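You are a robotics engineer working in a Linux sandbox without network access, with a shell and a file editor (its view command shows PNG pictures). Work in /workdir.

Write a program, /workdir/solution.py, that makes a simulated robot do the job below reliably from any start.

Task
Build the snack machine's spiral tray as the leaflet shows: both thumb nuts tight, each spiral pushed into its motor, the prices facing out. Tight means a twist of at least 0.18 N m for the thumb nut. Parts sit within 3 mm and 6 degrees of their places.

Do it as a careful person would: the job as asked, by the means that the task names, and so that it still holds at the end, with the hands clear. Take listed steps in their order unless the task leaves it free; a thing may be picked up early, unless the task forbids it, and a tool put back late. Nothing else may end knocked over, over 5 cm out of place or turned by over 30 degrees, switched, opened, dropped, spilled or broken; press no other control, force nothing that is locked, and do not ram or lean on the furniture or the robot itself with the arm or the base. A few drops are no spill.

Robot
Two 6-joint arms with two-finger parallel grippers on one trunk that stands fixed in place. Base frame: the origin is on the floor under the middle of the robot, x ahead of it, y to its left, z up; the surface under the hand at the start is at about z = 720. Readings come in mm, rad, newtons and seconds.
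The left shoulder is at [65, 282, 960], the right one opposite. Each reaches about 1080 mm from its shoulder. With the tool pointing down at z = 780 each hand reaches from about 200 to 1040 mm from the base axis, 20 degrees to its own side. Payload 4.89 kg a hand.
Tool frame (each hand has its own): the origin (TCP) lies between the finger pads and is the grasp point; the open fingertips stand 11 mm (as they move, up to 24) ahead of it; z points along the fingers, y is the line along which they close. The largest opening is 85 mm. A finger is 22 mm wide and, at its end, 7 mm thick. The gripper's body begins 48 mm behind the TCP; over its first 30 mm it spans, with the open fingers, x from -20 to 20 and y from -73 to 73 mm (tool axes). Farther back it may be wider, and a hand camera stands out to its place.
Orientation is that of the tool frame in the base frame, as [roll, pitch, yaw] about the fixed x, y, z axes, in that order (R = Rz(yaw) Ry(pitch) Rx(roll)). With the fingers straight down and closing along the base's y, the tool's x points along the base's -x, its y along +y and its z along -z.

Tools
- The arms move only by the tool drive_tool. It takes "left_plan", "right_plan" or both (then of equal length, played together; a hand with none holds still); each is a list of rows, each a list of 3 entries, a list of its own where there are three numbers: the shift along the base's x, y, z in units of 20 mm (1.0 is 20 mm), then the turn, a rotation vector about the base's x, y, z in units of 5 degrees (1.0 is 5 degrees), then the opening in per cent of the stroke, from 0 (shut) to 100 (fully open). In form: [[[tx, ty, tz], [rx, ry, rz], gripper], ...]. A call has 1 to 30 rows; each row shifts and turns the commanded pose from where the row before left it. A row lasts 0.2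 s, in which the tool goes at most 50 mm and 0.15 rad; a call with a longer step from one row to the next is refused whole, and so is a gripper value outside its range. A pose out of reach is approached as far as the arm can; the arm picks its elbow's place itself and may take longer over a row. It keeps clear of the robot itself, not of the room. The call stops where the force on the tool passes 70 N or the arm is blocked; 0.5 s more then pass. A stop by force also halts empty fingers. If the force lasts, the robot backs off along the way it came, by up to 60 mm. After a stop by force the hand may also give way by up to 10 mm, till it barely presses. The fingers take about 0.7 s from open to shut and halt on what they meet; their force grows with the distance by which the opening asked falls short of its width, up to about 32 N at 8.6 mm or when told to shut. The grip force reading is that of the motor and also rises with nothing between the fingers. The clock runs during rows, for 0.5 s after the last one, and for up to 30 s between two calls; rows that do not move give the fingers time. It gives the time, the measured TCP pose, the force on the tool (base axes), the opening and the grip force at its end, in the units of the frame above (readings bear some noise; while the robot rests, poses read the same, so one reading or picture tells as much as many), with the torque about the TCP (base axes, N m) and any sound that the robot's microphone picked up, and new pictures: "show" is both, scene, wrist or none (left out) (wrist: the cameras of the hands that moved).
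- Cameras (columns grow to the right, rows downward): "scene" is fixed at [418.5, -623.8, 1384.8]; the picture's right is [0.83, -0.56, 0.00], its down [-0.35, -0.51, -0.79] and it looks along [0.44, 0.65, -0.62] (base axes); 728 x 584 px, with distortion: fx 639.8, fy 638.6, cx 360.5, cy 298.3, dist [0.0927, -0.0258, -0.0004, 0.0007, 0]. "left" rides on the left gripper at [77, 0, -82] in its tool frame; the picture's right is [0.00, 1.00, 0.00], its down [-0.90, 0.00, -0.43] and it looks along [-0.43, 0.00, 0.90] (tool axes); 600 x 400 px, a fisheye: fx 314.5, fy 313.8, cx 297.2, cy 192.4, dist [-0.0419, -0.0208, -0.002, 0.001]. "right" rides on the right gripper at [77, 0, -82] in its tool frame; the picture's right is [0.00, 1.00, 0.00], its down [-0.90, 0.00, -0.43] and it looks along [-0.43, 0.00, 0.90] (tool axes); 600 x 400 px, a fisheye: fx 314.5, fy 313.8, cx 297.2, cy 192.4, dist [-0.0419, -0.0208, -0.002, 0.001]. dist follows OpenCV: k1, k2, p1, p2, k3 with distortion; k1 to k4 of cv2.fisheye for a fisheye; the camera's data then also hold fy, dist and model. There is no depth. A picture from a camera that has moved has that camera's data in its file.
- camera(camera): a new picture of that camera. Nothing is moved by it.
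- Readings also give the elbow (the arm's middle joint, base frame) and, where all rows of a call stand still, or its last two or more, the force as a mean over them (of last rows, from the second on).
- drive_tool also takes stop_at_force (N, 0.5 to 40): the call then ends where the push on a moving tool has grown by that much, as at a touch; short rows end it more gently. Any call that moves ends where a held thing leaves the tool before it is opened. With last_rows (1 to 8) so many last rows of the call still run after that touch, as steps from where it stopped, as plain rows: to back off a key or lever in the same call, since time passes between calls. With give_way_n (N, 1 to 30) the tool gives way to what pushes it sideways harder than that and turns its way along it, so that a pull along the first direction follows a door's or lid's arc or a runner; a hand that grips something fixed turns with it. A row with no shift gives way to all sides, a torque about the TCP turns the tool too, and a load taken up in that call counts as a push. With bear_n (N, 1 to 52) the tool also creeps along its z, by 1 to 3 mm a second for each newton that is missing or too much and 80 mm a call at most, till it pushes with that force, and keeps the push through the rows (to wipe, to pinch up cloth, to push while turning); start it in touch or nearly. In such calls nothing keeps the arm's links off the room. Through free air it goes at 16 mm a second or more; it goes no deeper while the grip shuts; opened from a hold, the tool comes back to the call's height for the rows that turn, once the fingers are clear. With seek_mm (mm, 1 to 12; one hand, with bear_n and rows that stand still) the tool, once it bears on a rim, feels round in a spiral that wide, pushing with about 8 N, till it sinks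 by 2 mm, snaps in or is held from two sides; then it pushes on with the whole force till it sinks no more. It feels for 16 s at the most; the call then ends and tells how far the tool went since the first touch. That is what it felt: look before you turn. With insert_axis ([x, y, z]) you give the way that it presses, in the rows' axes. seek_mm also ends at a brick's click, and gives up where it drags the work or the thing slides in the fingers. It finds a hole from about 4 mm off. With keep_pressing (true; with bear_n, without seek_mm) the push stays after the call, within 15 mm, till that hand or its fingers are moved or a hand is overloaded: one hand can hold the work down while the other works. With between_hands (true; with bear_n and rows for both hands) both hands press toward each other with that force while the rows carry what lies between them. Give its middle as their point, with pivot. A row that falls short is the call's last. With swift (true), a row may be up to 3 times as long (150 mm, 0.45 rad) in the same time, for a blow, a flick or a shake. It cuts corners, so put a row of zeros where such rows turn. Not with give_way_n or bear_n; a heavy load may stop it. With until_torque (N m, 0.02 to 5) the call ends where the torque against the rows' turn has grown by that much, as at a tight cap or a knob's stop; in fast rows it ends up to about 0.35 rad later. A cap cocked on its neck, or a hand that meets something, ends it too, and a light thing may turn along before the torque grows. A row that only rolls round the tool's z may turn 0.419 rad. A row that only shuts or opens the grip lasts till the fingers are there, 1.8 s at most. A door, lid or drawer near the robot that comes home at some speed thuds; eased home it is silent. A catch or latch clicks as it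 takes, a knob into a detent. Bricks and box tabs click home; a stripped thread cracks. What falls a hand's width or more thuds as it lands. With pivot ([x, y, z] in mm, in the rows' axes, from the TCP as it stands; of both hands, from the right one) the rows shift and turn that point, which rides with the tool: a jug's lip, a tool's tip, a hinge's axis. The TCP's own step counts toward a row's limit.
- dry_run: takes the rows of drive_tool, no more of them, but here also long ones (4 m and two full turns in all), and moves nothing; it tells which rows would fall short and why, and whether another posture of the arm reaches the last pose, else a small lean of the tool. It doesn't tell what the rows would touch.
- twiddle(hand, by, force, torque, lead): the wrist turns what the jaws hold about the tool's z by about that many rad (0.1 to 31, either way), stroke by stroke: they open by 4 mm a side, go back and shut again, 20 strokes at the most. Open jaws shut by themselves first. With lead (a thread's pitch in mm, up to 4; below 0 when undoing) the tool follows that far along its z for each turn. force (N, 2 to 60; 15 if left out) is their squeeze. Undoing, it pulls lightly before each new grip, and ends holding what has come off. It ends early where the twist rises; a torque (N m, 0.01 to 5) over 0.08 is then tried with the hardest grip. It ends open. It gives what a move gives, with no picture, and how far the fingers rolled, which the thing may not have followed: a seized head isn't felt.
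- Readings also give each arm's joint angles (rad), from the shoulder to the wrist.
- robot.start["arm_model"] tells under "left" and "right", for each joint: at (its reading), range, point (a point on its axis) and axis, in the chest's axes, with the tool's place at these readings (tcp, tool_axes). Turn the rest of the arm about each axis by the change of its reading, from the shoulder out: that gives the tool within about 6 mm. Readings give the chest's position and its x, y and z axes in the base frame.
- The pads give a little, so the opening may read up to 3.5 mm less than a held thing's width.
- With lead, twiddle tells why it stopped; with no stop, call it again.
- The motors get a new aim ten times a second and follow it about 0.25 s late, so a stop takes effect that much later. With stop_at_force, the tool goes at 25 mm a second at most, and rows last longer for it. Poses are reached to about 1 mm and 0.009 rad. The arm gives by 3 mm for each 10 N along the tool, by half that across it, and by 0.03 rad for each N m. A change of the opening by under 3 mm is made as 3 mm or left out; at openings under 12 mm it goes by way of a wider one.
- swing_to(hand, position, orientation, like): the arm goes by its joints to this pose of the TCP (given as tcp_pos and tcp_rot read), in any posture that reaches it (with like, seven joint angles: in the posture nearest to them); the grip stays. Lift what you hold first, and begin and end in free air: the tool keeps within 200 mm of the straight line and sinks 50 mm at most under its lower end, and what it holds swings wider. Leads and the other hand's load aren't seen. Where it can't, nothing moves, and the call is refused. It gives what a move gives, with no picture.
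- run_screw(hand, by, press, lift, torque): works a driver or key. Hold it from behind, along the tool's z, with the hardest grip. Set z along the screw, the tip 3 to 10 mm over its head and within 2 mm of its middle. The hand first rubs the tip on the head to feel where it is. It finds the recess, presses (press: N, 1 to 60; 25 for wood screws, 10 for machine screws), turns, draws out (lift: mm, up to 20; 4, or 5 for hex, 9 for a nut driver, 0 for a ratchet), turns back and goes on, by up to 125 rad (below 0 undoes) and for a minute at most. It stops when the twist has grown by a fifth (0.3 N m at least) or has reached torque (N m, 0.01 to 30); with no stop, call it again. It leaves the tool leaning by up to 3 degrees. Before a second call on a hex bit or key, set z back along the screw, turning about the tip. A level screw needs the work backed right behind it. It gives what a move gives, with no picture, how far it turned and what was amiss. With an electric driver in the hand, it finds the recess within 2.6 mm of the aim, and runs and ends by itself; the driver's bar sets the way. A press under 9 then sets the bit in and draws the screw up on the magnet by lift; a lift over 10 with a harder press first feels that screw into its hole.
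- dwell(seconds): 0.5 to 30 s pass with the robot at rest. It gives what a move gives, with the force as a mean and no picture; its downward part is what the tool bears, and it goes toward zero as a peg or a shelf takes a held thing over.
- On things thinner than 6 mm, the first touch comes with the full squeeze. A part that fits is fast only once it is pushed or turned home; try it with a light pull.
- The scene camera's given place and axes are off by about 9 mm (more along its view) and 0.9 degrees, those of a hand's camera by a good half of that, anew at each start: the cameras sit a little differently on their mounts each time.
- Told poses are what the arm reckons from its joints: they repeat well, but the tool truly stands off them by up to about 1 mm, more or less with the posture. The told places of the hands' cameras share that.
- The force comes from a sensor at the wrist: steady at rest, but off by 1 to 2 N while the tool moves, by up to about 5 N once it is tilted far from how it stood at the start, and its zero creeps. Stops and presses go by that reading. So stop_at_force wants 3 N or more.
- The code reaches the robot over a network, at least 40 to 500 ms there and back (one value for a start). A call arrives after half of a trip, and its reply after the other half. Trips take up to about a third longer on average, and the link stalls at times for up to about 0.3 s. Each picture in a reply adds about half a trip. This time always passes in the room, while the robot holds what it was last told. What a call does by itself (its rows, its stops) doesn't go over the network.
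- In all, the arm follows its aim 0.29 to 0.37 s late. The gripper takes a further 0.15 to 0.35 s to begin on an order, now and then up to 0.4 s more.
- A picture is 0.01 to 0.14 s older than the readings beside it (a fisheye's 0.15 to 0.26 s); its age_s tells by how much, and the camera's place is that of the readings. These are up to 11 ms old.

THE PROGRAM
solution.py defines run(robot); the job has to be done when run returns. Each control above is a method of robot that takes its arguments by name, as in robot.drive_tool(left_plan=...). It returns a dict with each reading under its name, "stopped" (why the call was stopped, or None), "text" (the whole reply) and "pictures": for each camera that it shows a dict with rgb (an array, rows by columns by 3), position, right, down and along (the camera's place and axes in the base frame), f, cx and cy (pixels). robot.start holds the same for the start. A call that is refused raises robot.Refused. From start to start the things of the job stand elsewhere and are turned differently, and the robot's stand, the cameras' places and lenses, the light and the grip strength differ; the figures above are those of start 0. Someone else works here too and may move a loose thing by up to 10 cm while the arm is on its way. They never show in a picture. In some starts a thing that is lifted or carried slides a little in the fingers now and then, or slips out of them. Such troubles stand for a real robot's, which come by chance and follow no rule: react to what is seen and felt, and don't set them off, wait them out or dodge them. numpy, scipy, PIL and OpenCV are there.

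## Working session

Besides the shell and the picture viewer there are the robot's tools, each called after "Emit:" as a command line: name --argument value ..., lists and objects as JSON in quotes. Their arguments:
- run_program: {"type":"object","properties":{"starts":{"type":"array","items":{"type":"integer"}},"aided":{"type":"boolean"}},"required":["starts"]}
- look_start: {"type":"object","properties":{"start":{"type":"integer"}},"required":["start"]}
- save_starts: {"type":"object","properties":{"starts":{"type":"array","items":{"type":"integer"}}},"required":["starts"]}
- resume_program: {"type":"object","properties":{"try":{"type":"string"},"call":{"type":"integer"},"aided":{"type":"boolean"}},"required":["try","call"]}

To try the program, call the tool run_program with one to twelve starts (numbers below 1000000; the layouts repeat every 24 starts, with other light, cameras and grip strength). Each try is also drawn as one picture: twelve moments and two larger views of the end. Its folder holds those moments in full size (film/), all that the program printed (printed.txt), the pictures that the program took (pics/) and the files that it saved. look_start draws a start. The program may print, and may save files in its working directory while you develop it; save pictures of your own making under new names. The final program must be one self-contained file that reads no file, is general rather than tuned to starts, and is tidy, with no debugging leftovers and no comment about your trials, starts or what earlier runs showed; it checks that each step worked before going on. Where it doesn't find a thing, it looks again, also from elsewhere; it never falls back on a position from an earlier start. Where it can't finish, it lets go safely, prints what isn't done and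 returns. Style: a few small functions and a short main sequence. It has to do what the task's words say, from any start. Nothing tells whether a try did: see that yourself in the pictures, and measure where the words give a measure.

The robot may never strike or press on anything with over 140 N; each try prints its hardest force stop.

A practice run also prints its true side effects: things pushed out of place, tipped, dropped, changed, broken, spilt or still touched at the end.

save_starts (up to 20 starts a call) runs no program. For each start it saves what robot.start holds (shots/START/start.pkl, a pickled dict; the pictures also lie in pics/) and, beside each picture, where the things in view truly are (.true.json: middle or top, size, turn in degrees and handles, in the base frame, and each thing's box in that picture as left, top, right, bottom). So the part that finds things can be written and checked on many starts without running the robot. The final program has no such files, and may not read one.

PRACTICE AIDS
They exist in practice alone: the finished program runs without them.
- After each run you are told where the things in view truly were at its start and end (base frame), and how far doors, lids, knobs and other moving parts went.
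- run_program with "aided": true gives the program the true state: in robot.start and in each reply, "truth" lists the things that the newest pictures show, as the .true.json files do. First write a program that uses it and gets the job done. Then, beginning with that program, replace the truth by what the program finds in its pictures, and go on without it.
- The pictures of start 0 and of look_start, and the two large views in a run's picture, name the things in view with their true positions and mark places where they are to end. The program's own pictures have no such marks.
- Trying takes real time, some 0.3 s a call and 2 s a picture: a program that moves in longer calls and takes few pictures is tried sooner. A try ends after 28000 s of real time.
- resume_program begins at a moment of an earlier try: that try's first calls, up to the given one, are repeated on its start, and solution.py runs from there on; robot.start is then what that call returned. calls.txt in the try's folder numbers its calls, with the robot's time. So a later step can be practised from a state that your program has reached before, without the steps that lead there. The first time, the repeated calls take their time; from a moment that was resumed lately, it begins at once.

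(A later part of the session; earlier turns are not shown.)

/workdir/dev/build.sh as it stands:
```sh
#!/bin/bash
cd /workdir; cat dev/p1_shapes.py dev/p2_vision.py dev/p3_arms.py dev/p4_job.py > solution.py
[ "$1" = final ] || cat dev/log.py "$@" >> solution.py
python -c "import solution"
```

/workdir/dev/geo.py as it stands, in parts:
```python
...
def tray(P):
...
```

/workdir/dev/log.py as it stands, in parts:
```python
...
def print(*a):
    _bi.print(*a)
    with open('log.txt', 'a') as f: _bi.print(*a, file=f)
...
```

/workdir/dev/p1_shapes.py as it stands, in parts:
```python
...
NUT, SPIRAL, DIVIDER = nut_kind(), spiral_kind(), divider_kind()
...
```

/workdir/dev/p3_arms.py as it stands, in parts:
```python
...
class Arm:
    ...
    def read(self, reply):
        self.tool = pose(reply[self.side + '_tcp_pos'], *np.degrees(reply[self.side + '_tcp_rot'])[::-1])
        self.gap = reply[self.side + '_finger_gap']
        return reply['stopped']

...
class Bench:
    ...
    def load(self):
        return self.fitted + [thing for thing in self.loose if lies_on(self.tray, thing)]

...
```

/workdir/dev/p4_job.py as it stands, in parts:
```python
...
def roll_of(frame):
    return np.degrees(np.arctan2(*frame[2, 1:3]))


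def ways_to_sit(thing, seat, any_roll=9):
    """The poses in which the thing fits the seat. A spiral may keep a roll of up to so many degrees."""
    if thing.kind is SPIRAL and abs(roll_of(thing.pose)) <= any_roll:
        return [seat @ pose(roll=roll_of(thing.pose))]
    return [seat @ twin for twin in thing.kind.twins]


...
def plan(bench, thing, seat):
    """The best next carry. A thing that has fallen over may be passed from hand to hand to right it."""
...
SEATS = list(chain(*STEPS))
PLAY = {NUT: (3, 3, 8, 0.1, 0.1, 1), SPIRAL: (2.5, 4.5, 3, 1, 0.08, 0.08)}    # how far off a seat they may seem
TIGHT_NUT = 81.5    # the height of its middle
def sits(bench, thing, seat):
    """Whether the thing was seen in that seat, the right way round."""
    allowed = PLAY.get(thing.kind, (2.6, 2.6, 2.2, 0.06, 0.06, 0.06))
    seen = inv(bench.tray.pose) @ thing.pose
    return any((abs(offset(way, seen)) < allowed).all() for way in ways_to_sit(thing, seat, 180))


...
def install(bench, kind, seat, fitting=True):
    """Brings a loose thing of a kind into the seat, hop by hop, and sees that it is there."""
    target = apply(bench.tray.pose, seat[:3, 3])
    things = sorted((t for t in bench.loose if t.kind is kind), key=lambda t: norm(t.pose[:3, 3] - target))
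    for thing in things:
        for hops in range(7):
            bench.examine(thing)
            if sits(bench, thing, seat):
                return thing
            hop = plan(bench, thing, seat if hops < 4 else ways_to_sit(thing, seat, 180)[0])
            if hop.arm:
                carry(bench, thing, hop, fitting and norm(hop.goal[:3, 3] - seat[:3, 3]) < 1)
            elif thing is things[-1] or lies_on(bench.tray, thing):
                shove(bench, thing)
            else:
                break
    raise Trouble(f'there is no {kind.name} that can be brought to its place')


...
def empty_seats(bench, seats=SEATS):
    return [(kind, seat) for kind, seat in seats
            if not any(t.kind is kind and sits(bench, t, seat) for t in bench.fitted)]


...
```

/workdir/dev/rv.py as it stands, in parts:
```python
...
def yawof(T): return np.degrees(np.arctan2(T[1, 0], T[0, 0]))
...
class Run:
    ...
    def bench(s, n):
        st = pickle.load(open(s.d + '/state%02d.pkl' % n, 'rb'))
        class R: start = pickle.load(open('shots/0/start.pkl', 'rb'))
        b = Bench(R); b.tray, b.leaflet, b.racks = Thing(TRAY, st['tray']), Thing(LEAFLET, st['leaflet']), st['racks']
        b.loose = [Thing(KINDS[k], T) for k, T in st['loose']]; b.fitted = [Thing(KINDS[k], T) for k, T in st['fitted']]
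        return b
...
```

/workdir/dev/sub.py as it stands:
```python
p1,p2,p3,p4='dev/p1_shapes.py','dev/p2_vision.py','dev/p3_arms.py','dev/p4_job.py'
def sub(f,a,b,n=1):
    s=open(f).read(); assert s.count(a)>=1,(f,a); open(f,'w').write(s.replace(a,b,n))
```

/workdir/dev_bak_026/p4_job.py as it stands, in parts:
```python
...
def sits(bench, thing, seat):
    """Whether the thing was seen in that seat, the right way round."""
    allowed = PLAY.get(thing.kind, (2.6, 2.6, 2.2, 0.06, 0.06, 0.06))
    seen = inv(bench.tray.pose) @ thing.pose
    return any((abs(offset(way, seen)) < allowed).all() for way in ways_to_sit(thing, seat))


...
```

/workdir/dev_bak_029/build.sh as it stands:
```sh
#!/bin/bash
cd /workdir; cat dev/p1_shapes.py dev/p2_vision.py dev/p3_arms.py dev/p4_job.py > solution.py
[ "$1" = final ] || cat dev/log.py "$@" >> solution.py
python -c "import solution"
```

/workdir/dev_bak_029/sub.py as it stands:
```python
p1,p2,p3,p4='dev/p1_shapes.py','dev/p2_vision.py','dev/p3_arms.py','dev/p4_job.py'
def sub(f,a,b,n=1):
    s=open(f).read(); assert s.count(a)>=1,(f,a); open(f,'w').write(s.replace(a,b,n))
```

View /tmp/s.png

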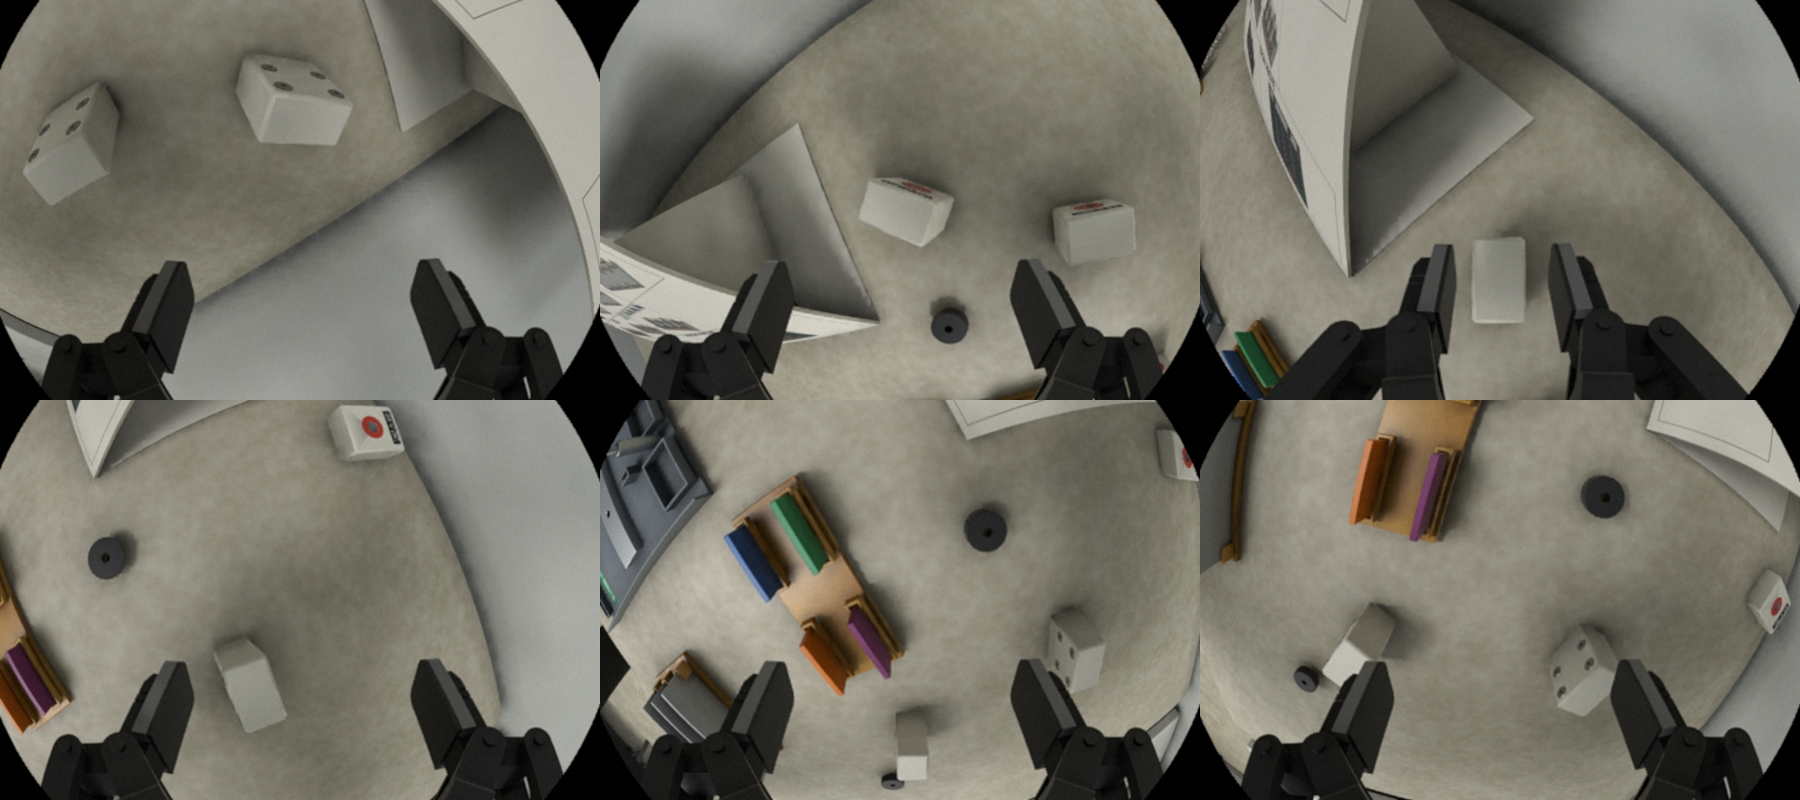

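```bash
cd /workdir && for s in 76 90; do grep -v "^    " runs/029_start$s/log.txt | grep -B7 -A6 "missed the nut" | grep -v " tray " | cut -c1-200; echo; done; grep -h -B3 -A1 " seek " runs/029_start{57,81,76}/log.txt | grep -v sight | cut -c1-260 | head -40
```

```text
 878 c324 p82 examine (nut[789.4 204.  802.7] y46.3 up1.00, 0.61) moved [ 0.3  0.2 -5.5 -0.   0.   0. ]
 878 c324 p82 === install nut [ 95.  -75.   87.5]
 891 c329 p84 examine (nut[ 759.1 -384.1  727.2] y-0.0 up1.00, 0.68) moved [ 0.2  0.3  0.3 -0.  -0.  -0. ]
 891 c329 p84 plan hop 0.8 right w28 goal[ 95.  -75.   87.5] y0 tilt 0 at [-0.  0. 20.] 
 894 c331 p85 nut above 0.69 [ 0.2 -0.   0.  -0.   0.   0. ]
 901 c336 p85 settle [ 759.3 -384.2  764.2] err [-0.1 -0.5 -0.6  0.  -0.4 -0.2] 
 902 c337 p85 feel [  0.    0.  -16.4] left 0.1 F [-0.7  0.3  1.6] M [-5. -6.  1.] gap 37.2 
Trouble: the jaws missed the nut.
 963 c372 p100 search (nut[ 699.9 -433.7  727.4] y-61.5 up1.00, 0.71) [6s]
 963 c372 p100 survey 
 963 c372 p100 === install nut [ 95.  -75.   87.5]
 986 c376 p102 examine (nut[ 700.3 -433.5  727.3] y-61.3 up1.00, 0.67) moved [ 0.4  0.2 -0.1 -0.   0.  -0.8]
 986 c376 p102 plan hop 0.8 right w28 goal[ 95.  -75.   87.5] y-45 tilt 0 at [ 0.4  0.4 20.1] 

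 459 c227 p63 examine (bar[606.4 188.8 787.4] y-4.5 up1.00, 0.58) moved [-0.1 -0.4  0.6  0.   0.  -0.1]
 459 c227 p63 === install nut [ 95.  -75.   87.5]
 472 c231 p65 examine (nut[773.  -19.  727.7] y-0.0 up1.00, 0.59) moved [-0.5 -0.1  0.3 -0.   0.   0. ]
 472 c231 p65 plan hop 0.8 right w28 goal[ 95.  -75.   87.5] y180 tilt 0 at [ 0.  0. 20.] 
 475 c233 p66 nut above 0.70 [-0.2  0.  -0.  -0.   0.   0. ]
 481 c238 p66 settle [772.8 -19.  764.7] err [ 0.1  0.5 -0.2 -0.6  0.2  0. ] 
 482 c239 p66 feel [ -0.    0.  -16.8] left 0.2 F [-0.4  0.2  0.2] M [-3. -9.  2.] gap 36.8 
Trouble: the jaws missed the nut.
 535 c273 p81 search (nut[817.4 -73.9 727.8] y10.7 up1.00, 0.72) [6s]
 535 c273 p81 survey 
 535 c273 p81 === install nut [ 95.  -75.   87.5]
 556 c277 p83 examine (nut[817.6 -74.  727.7] y11.2 up1.00, 0.65) moved [ 0.2 -0.  -0.1  0.   0.   0.4]
 556 c277 p83 plan hop 0.8 right w28 goal[ 95.  -75.   87.5] y-135 tilt 0 at [ 0.5 -0.  20. ] 

 449 c201 p54 settle [623.8 130.3 813.7] err [ 0.5  0.2 -0.1 -0.1 -0.2 -0.2] 
 452 c202 p54 feel [ -0.   -0.  -28.9] left 19.9 F [-1.3 -0.4  0.8] M [11. -9. 13.] gap 28.1 
 459 c203 p54 read stopped in row 2 (right hand): it sank and bears again, or is held from two sides; the com the right tool went since the first touch: [-1.2, -3.1, -14.2] 
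 459 c203 p54 seek [623.1 127.5 790.3] F [-1.2 -0.4  1. ] 
 473 c209 p56 tray tra 0.50 [-0.   0.   0.3 -0.1  0.1  0. ]; tra 0.65 [-0.8  0.9 -0.2  0.  -0.   0.2]; tra 0.64 [-0.9  0.9 -0.2  0.  -0.   0.1] tray[707.1 231.3 719.8] y-173.7 up1.00
--
 828 c295 p77 settle [617.7 140.3 845.6] err [-0.2 -0.  -0.2 -0.1 -0.2 -0.2] 
 831 c296 p77 feel [ -0.   -0.  -21.8] left 12.4 F [-0.3  0.4  1.1] M [-15.  -5.  -7.] gap 27.3 
 838 c297 p77 read stopped in row 2 (right hand): it sank and bears again, or is held from two sides; the com the right tool went since the first touch: [-1.8, -1.4, -6.2] 
 838 c297 p77 seek [616.1 139.2 830.1] F [-0.5  0.4  2.2] 
 849 c303 p79 tray tra 0.67 [0.  0.  0.5 0.  0.2 0. ]; tra 0.69 [ 0.7  0.2 -0.2  0.   0.2  0.1]; tra 0.68 [ 0.7  0.2 -0.2  0.   0.2  0. ] tray[708.1 231.1 719.8] y-173.8 up1.00
--
 541 c252 p68 settle [604.  293.4 844.1] err [-1.   0.1  0.2  0.3  0.1  0.1] 
 544 c253 p68 feel [ -0.   -0.  -22.2] left 12.1 F [0.1 0.  1.1] M [2. 0. 3.] gap 27.9 
 547 c254 p68 read stopped in row 2 (left hand): it sank and bears again, or is held from two sides; the comm the left tool went since the first touch: [1.2, 0.2, -6.0] 
 547 c254 p68 seek [604.5 293.3 828.2] F [-0.2  0.4  2.5] 
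 557 c260 p70 tray tra 0.64 [ 0.  -0.   0.1  0.   0.  -0. ]; tra 0.64 [ 0.2 -0.3 -0.1  0.  -0.  -0. ]; tra 0.65 [ 0.1 -0.3 -0.   0.  -0.  -0. ] tray[706.6 229.1 719.9] y-173.7 up1.00
--
 792 c298 p77 settle [617.7 139.5 846.5] err [ 0.5 -0.7  0.2  0.2  0.   0.3] 
 795 c299 p77 feel [ -0.   -0.  -22.2] left 11.8 F [0.4 0.5 0.8] M [-9.  4. -3.] gap 27.9 
 798 c300 p77 read stopped in row 2 (right hand): it sank and bears again, or is held from two sides; the com the right tool went since the first touch: [-0.1, 1.4, -5.9] 
 798 c300 p77 seek [618.2 140.4 830.2] F [-0.3  0.8  1.2] 
 810 c306 p79 tray tra 0.63 [ 0.  -0.   0.1  0.   0.1 -0. ]; tra 0.65 [ 0.3 -0.2  0.1  0.   0.  -0.1]; tra 0.64 [ 0.3 -0.2 -0.   0.  -0.  -0.1] tray[706.8 228.5 720.1] y-173.6 up1.00
--
 672 c304 p78 settle [785.6 200.4 846.5] err [-0.7 -0.1 -0.4  0.1 -0.1  0. ] 
 675 c305 p78 feel [ -0.   -0.  -21.6] left 11.1 F [-0.9  1.2  2.7] M [-22.  -6.  -5.] gap 27.6 
 678 c306 p78 read stopped in row 2 (right hand): it sank and bears again, or is held from two sides; the com the right tool went since the first touch: [0.5, 0.4, -6.2] 
 678 c306 p78 seek [785.7 200.5 829.5] F [-1.1  0.9  2.9] 
 694 c313 p80 tray tra 0.50 [ 0.  -0.   0.4  0.1  0.4 -0. ]; tra 0.61 [ 1.1 -0.3 -0.1  0.   0.   0.1]; tra 0.57 [ 1.4  0.   0.1 -0.   0.1 -0.1] tray[696.3 126.6 719.9] y1.3 up1.00
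```

```bash
cd /workdir && grep -h -i "twist" runs/029_start{57,85,92}/log.txt | cut -c1-330; grep -h "feel \[ *-\?3[23]\." runs/029_start{57,85,92,67}/log.txt | cut -c1-120; grep -i -m3 "twiddle" runs/029_start57/calls.txt | cut -c1-400; ls runs/029_start85/film | head -20; ls *.md dev/*.md notes* 2>/dev/null
```

```text
 769 c270 p70 read the twist at the wrist rose to the torque asked for fingers rolled: 3.944 | strokes: 4 
1033 c314 p79 read the twist at the wrist rose to the torque asked for fingers rolled: 3.491 | strokes: 4 
 849 c293 p75 read the twist at the wrist rose to the torque asked for fingers rolled: 3.962 | strokes: 4 
1101 c335 p84 read the twist at the wrist rose to the torque asked for fingers rolled: 3.526 | strokes: 4 
 805 c261 p70 read the twist at the wrist rose to the torque asked for fingers rolled: 4.119 | strokes: 4 
1070 c303 p79 read the twist at the wrist rose to the torque asked for fingers rolled: 3.491 | strokes: 4 
1091 c344 p86 feel [-32.8  -3.9  -0. ] left 9.6 F [ 2.1  0.8 -1. ] M [-1. 11. -2.] gap 49.9 
1154 c373 p93 feel [-32.8  -3.7  -0. ] left 9.9 F [ 1.4  1.2 -1.8] M [-11.  12.   6.] gap 49.6 
1224 c405 p100 feel [-32.8  -3.6   0.2] left 10.0 F [ 1.7  0.9 -1.2] M [-8. 11.  6.] gap 49.6 
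1354 c465 p112 feel [-32.8  -3.6  -0. ] left 9.2 F [ 0.7  0.5 -1.2] M [-3.  2. -1.] gap 48.7 
1167 c363 p91 feel [33.   0.9 -0. ] left 10.8 F [ 0.1  0.1 -0.3] M [-5.  2. -2.] gap 49.6 
1234 c393 p98 feel [33.   0.9 -0. ] left 9.9 F [-0.1 -0.2 -0.8] M [ 0. -1.  1.] gap 49.6 
1301 c419 p105 feel [33.   0.9  0. ] left 8.8 F [-0.5  0.1  0.2] M [0. 1. 1.] gap 49.6 
1433 c477 p117 feel [33.   0.9  0. ] left 10.6 F [ 0.2 -0.2  0. ] M [ 1. -5.  0.] gap 49.6 
1149 c335 p86 feel [32.9  1.9  0. ] left 9.1 F [-2.8  0.8  0. ] M [-12. -13.  -5.] gap 50.0 
1230 c368 p93 feel [32.9  1.9 -0. ] left 9.7 F [-2.6 -0.4 -0.1] M [-11. -24.  -7.] gap 49.5 
1293 c394 p100 feel [32.9  1.9 -0. ] left 10.3 F [-2.3  0.6  0.1] M [-17. -27.  -8.] gap 49.5 
1365 c421 p107 feel [33.   1.8  0. ] left 11.4 F [-0.3  0.3 -0.9] M [-5. -6.  1.] gap 50.0 
1075 c384 p104 feel [-32.9  -2.1  -0. ] left 8.8 F [ 1.7  1.3 -1.1] M [-9. 10.  0.] gap 49.7 
1137 c415 p111 feel [-33.   -1.7  -0. ] left 10.0 F [ 2.1  0.9 -1. ] M [-9. 22.  0.] gap 49.7 
1189 c441 p118 feel [-33.   -1.6  -0. ] left 8.4 F [2.5 0.3 0. ] M [-7. 16.  0.] gap 50.0 
1288 c497 p130 feel [-33.   -1.7   0. ] left 10.6 F [ 2.2  0.8 -0.5] M [-16.  17.   3.] gap 50.0 
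268 666.4 s twiddle
269 732.5 s twiddle
270 769.2 s twiddle
00_0s.png
01_42s.png
02_121s.png
03_182s.png
04_263s.png
05_410s.png
06_571s.png
07_1002s.png
08_1185s.png
09_1390s.png
10_1720s.png
11_1947s.png
```

View /workdir/runs/029_start85/film.png

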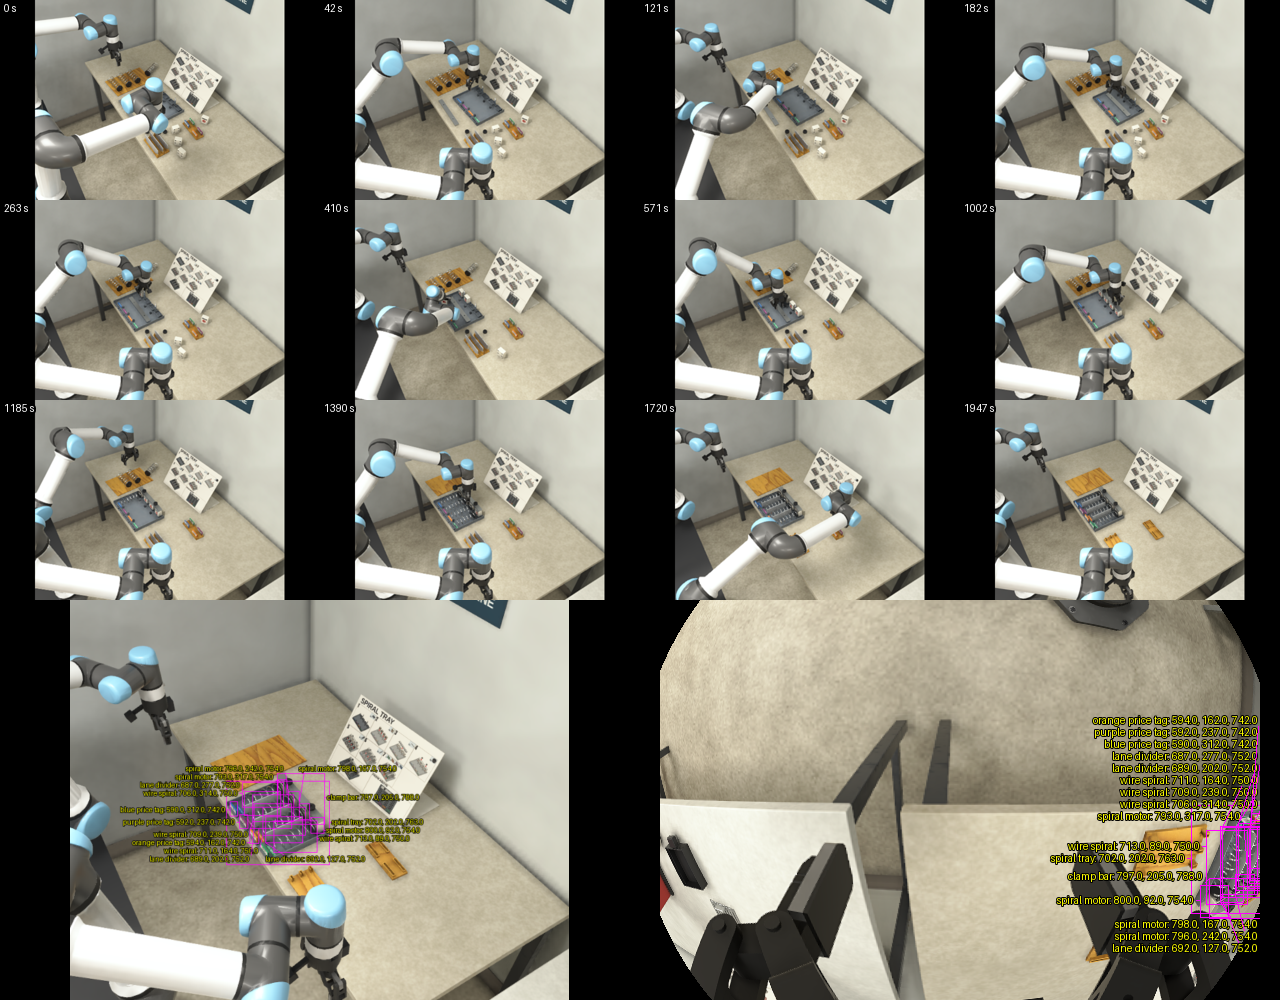

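```bash
cd /workdir; python - <<'P'
import json,glob
for f in glob.glob('shots/0/pics/*scene*.true.json'):
    J=json.load(open(f)); L=J if isinstance(J,list) else J.get('things',J)
    for t in L:
        if 'spiral' in str(t.get('name','')): print(t)
P
```

```text
{'name': 'spiral tray', 'centre': [815.0, 136.0, 763.0], 'size': [312.0, 231.0, 86.0], 'yaw': -89.0, 'tilt': 0, 'foot_top_z': [720.0, 806.0], 'box': [204, 214, 411, 376]}
{'name': 'spiral motor', 'centre': [745.0, -340.0, 748.0], 'size': [46.0, 28.0, 56.0], 'yaw': 26.0, 'tilt': 0, 'foot_top_z': [720.0, 776.0], 'box': [434, 479, 477, 550]}
{'name': 'spiral motor', 'centre': [600.0, -231.0, 748.0], 'size': [46.0, 28.0, 56.0], 'yaw': 113.0, 'tilt': 0, 'foot_top_z': [720.0, 776.0], 'box': [268, 474, 317, 538]}
{'name': 'spiral motor', 'centre': [880.0, -304.0, 748.0], 'size': [46.0, 28.0, 56.0], 'yaw': -36.0, 'tilt': 0, 'foot_top_z': [720.0, 776.0], 'box': [496, 416, 545, 462]}
{'name': 'spiral motor', 'centre': [999.0, -281.0, 748.0], 'size': [46.0, 28.0, 56.0], 'yaw': -140.0, 'tilt': 0, 'foot_top_z': [720.0, 776.0], 'box': [556, 363, 587, 418]}
{'name': 'wire spiral', 'centre': [627.0, 492.0, 750.0], 'size': [51.0, 167.0, 50.0], 'yaw': 173.0, 'tilt': 0, 'foot_top_z': [725.0, 776.0], 'box': [92, 193, 127, 249]}
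{'name': 'wire spiral', 'centre': [706.0, 483.0, 750.0], 'size': [51.0, 167.0, 50.0], 'yaw': 173.0, 'tilt': 0, 'foot_top_z': [725.0, 776.0]}
{'name': 'wire spiral', 'centre': [786.0, 474.0, 750.0], 'size': [51.0, 167.0, 50.0], 'yaw': 173.0, 'tilt': 0, 'foot_top_z': [725.0, 776.0], 'box': [176, 176, 223, 228]}
{'name': 'wire spiral', 'centre': [865.0, 465.0, 750.0], 'size': [51.0, 167.0, 50.0], 'yaw': 173.0, 'tilt': 0, 'foot_top_z': [725.0, 776.0], 'box': [214, 167, 262, 218]}
```

```bash
cd /workdir && python - <<'P'
exec(open('dev/rv.py').read())
A=[]
for d in sorted(glob.glob('runs/029_start*')+glob.glob('runs/026_start*')):
    fs = sorted(glob.glob(d+'/state*.pkl')); b = pickle.load(open(fs[-1],'rb')); row=[]
    for k,T in b['fitted']:
        if k=='spiral':
            S=inv(b['tray'])@T; y=(S[1,3]-37.5+37.5)%75-37.5; y=(S[1,3]%75)-37.5
            A.append((S[0,3]-.7,y,S[2,3]-31,yawof(S),roll_of(S))); row.append('(%4.1f %4.1f %4.1f y%4.1f r%3.0f)'%A[-1])
    print(d[5:],*row)
A=np.array(A); print(A.mean(0),A.std(0))
P
```

```text
026_start28 (-0.4 -1.1 -0.3 y 1.0 r  7) (-0.7 -0.7 -0.6 y 0.6 r  8) ( 0.4 -0.6 -1.0 y 0.2 r 11) ( 0.6 -0.5 -0.7 y-0.1 r-58)
026_start33 (-0.1 -0.2 -0.7 y 0.2 r 11) (-0.3  0.5 -0.0 y-0.8 r 11) ( 0.2 -0.4 -0.6 y 0.2 r 11) ( 0.8 -1.7 -0.0 y 0.1 r-16)
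026_start37 ( 0.4 -0.6 -0.6 y 0.1 r  8) (-0.4 -2.4 -0.6 y 1.3 r  7) ( 0.1 -1.1 -1.0 y 1.4 r  7) ( 0.1 -1.0 -0.6 y-0.1 r  1)
026_start40 ( 0.0  1.4 -0.0 y-0.3 r  8) ( 0.4 -0.6 -0.5 y 0.1 r  7) (-0.0  1.4 -0.5 y-0.2 r 12) ( 0.4 -0.3 -0.3 y 0.6 r  8)
026_start42 (-0.6 -0.3  0.3 y-0.1 r  9) (-0.5 -1.5 -0.2 y 0.2 r  4) (-1.3 -2.9  0.3 y 1.1 r  7) (-0.8 -1.1  0.5 y-0.2 r  2)
026_start43 ( 0.7 -0.2 -0.5 y 0.2 r 13) ( 0.1 -0.4 -0.4 y-0.2 r  6) ( 0.3  0.0 -0.9 y 0.4 r 11) ( 1.1  1.3 -0.5 y-0.1 r  7)
026_start46 (-0.3  0.6 -0.9 y-0.3 r  8) (-0.5 -0.6 -0.9 y 0.1 r  8) (-0.6  0.1 -1.2 y-0.0 r  5) (-1.3  0.7 -0.7 y 0.2 r143)
026_start47 (-0.5 -0.4 -0.7 y 1.0 r 11) (-0.5 -1.1 -1.0 y 0.0 r  7) (-1.0 -0.8 -0.4 y 0.0 r  8) ( 0.3 -0.2 -1.0 y-0.1 r-22)
026_start50 (-0.0 -0.9 -0.6 y 0.5 r 14) (-0.4  0.0 -1.1 y 0.3 r  7) (-0.6 -1.0 -0.6 y 0.1 r  9) ( 0.2 -1.0 -1.4 y 0.8 r  7)
026_start62 (-0.3 -1.5 -0.5 y 1.1 r 12) ( 0.1  0.5 -0.6 y 0.2 r 10) (-0.0  0.1 -0.4 y 0.3 r 11) (-0.1  0.7  0.4 y-0.2 r 21)
029_start52
029_start57 (-0.1 -1.6  0.1 y-0.0 r -2) (-0.2 -0.3  0.2 y 0.3 r -1) (-0.2 -0.7 -0.1 y 0.1 r  0) ( 0.1  0.0 -0.6 y-0.5 r  3)
029_start67 (-0.3  0.0  0.5 y 0.1 r  0) ( 0.3 -0.9 -0.3 y 0.5 r -0) (-0.5 -1.9  0.2 y 0.2 r -3) ( 0.3 -0.4  0.1 y-0.2 r  2)
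029_start70 ( 0.2  0.8 -0.6 y 0.4 r  2) ( 0.6 -0.7 -0.5 y-0.0 r  4) (-0.2 -0.6 -0.3 y 0.4 r -6) ( 0.8 -0.8  0.2 y 0.0 r-10)
029_start71 (-0.7 -1.0 -0.2 y-0.2 r -2) (-0.6 -1.3 -0.4 y 0.4 r -1) (-0.2 -0.2 -1.1 y 0.5 r  4) (-0.2 -1.4 -0.5 y 0.0 r -3)
029_start76 (-0.5 -1.1 -0.2 y 0.4 r -1) (-0.5 -1.3 -0.4 y 1.2 r  4) (-0.8 -1.5 -0.6 y 0.5 r -4) (-0.7 -0.7 -0.4 y 0.1 r-12)
029_start81 (-0.9 -1.8 -0.6 y 1.2 r  3) (-0.5 -0.5 -0.5 y 0.0 r -0) (-0.6 -0.5 -0.3 y 0.1 r  1) ( 0.3 -0.7 -0.5 y 0.2 r  4)
029_start85 (-0.5 -0.6 -0.5 y-0.6 r -4) (-0.5 -1.1 -0.8 y 0.1 r -2) (-0.6 -0.5 -1.2 y-0.1 r -1) (-0.4 -1.4 -0.6 y 0.3 r -9)
029_start90 (-0.4 -1.3 -0.2 y 0.1 r  0) (-0.2 -1.0 -0.7 y-0.0 r  5) ( 0.2 -0.6 -0.3 y 0.0 r  5) (-0.5 -0.9  0.2 y-0.5 r  3)
029_start92 (-0.5 -0.3 -0.1 y 0.2 r  0) (-0.6  0.8 -0.5 y-0.2 r  0) (-0.7  1.2 -0.8 y-0.2 r -2) (-0.7 -0.8 -0.7 y 0.6 r -1)
[-0.21 -0.57 -0.44  0.2   4.51] [ 0.48  0.82  0.4   0.43 18.79]
```

```bash
cd /workdir && python - <<'P'
exec(open('dev/sub.py').read())
sub(p4, "def ways_to_sit(thing, seat, any_roll=9):", "def ways_to_sit(thing, seat, any_roll=4):")
sub(p4, "SPIRAL: (2.5, 4.5, 3, 1, 0.08, 0.08)}", "SPIRAL: (2.3, 2.5, 2.5, 0.11, 0.06, 0.06)}")
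sub(p4, "for way in ways_to_sit(thing, seat, 180))\n", "for way in ways_to_sit(thing, seat))\n")
sub(p4, '''            if sits(bench, thing, seat):
                return thing
            hop = plan(bench, thing, seat if hops < 4 else ways_to_sit(thing, seat, 180)[0])
''', '''            # A spiral that keeps rolling back goes in as it lies.
            aim = seat if hops < 4 else ways_to_sit(thing, seat, 180)[0]
            if sits(bench, thing, aim):
                return thing
            hop = plan(bench, thing, aim)
''')
sub(p4, '''    return [(kind, seat) for kind, seat in seats
            if not any(t.kind is kind and sits(bench, t, seat) for t in bench.fitted)]
''', '''    return [(kind, seat) for kind, seat in seats if not any(
        t.kind is kind and norm((bench.tray.pose @ seat - t.pose)[:3, 3]) < 10 for t in bench.fitted)]
''')
sub(p4, "PLAY = {NUT", "# How far off its seat a thing may seem (mm and rad).\nPLAY = {NUT")
sub(p4, "    # how far off a seat they may seem", "")
P
grep -n "PLAY" dev/p4_job.py; dev/build.sh
```

```text
432:PLAY = {NUT: (3, 3, 8, 0.1, 0.1, 1), SPIRAL: (2.3, 2.5, 2.5, 0.11, 0.06, 0.06)}
438:    allowed = PLAY.get(thing.kind, (2.6, 2.6, 2.2, 0.06, 0.06, 0.06))
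```

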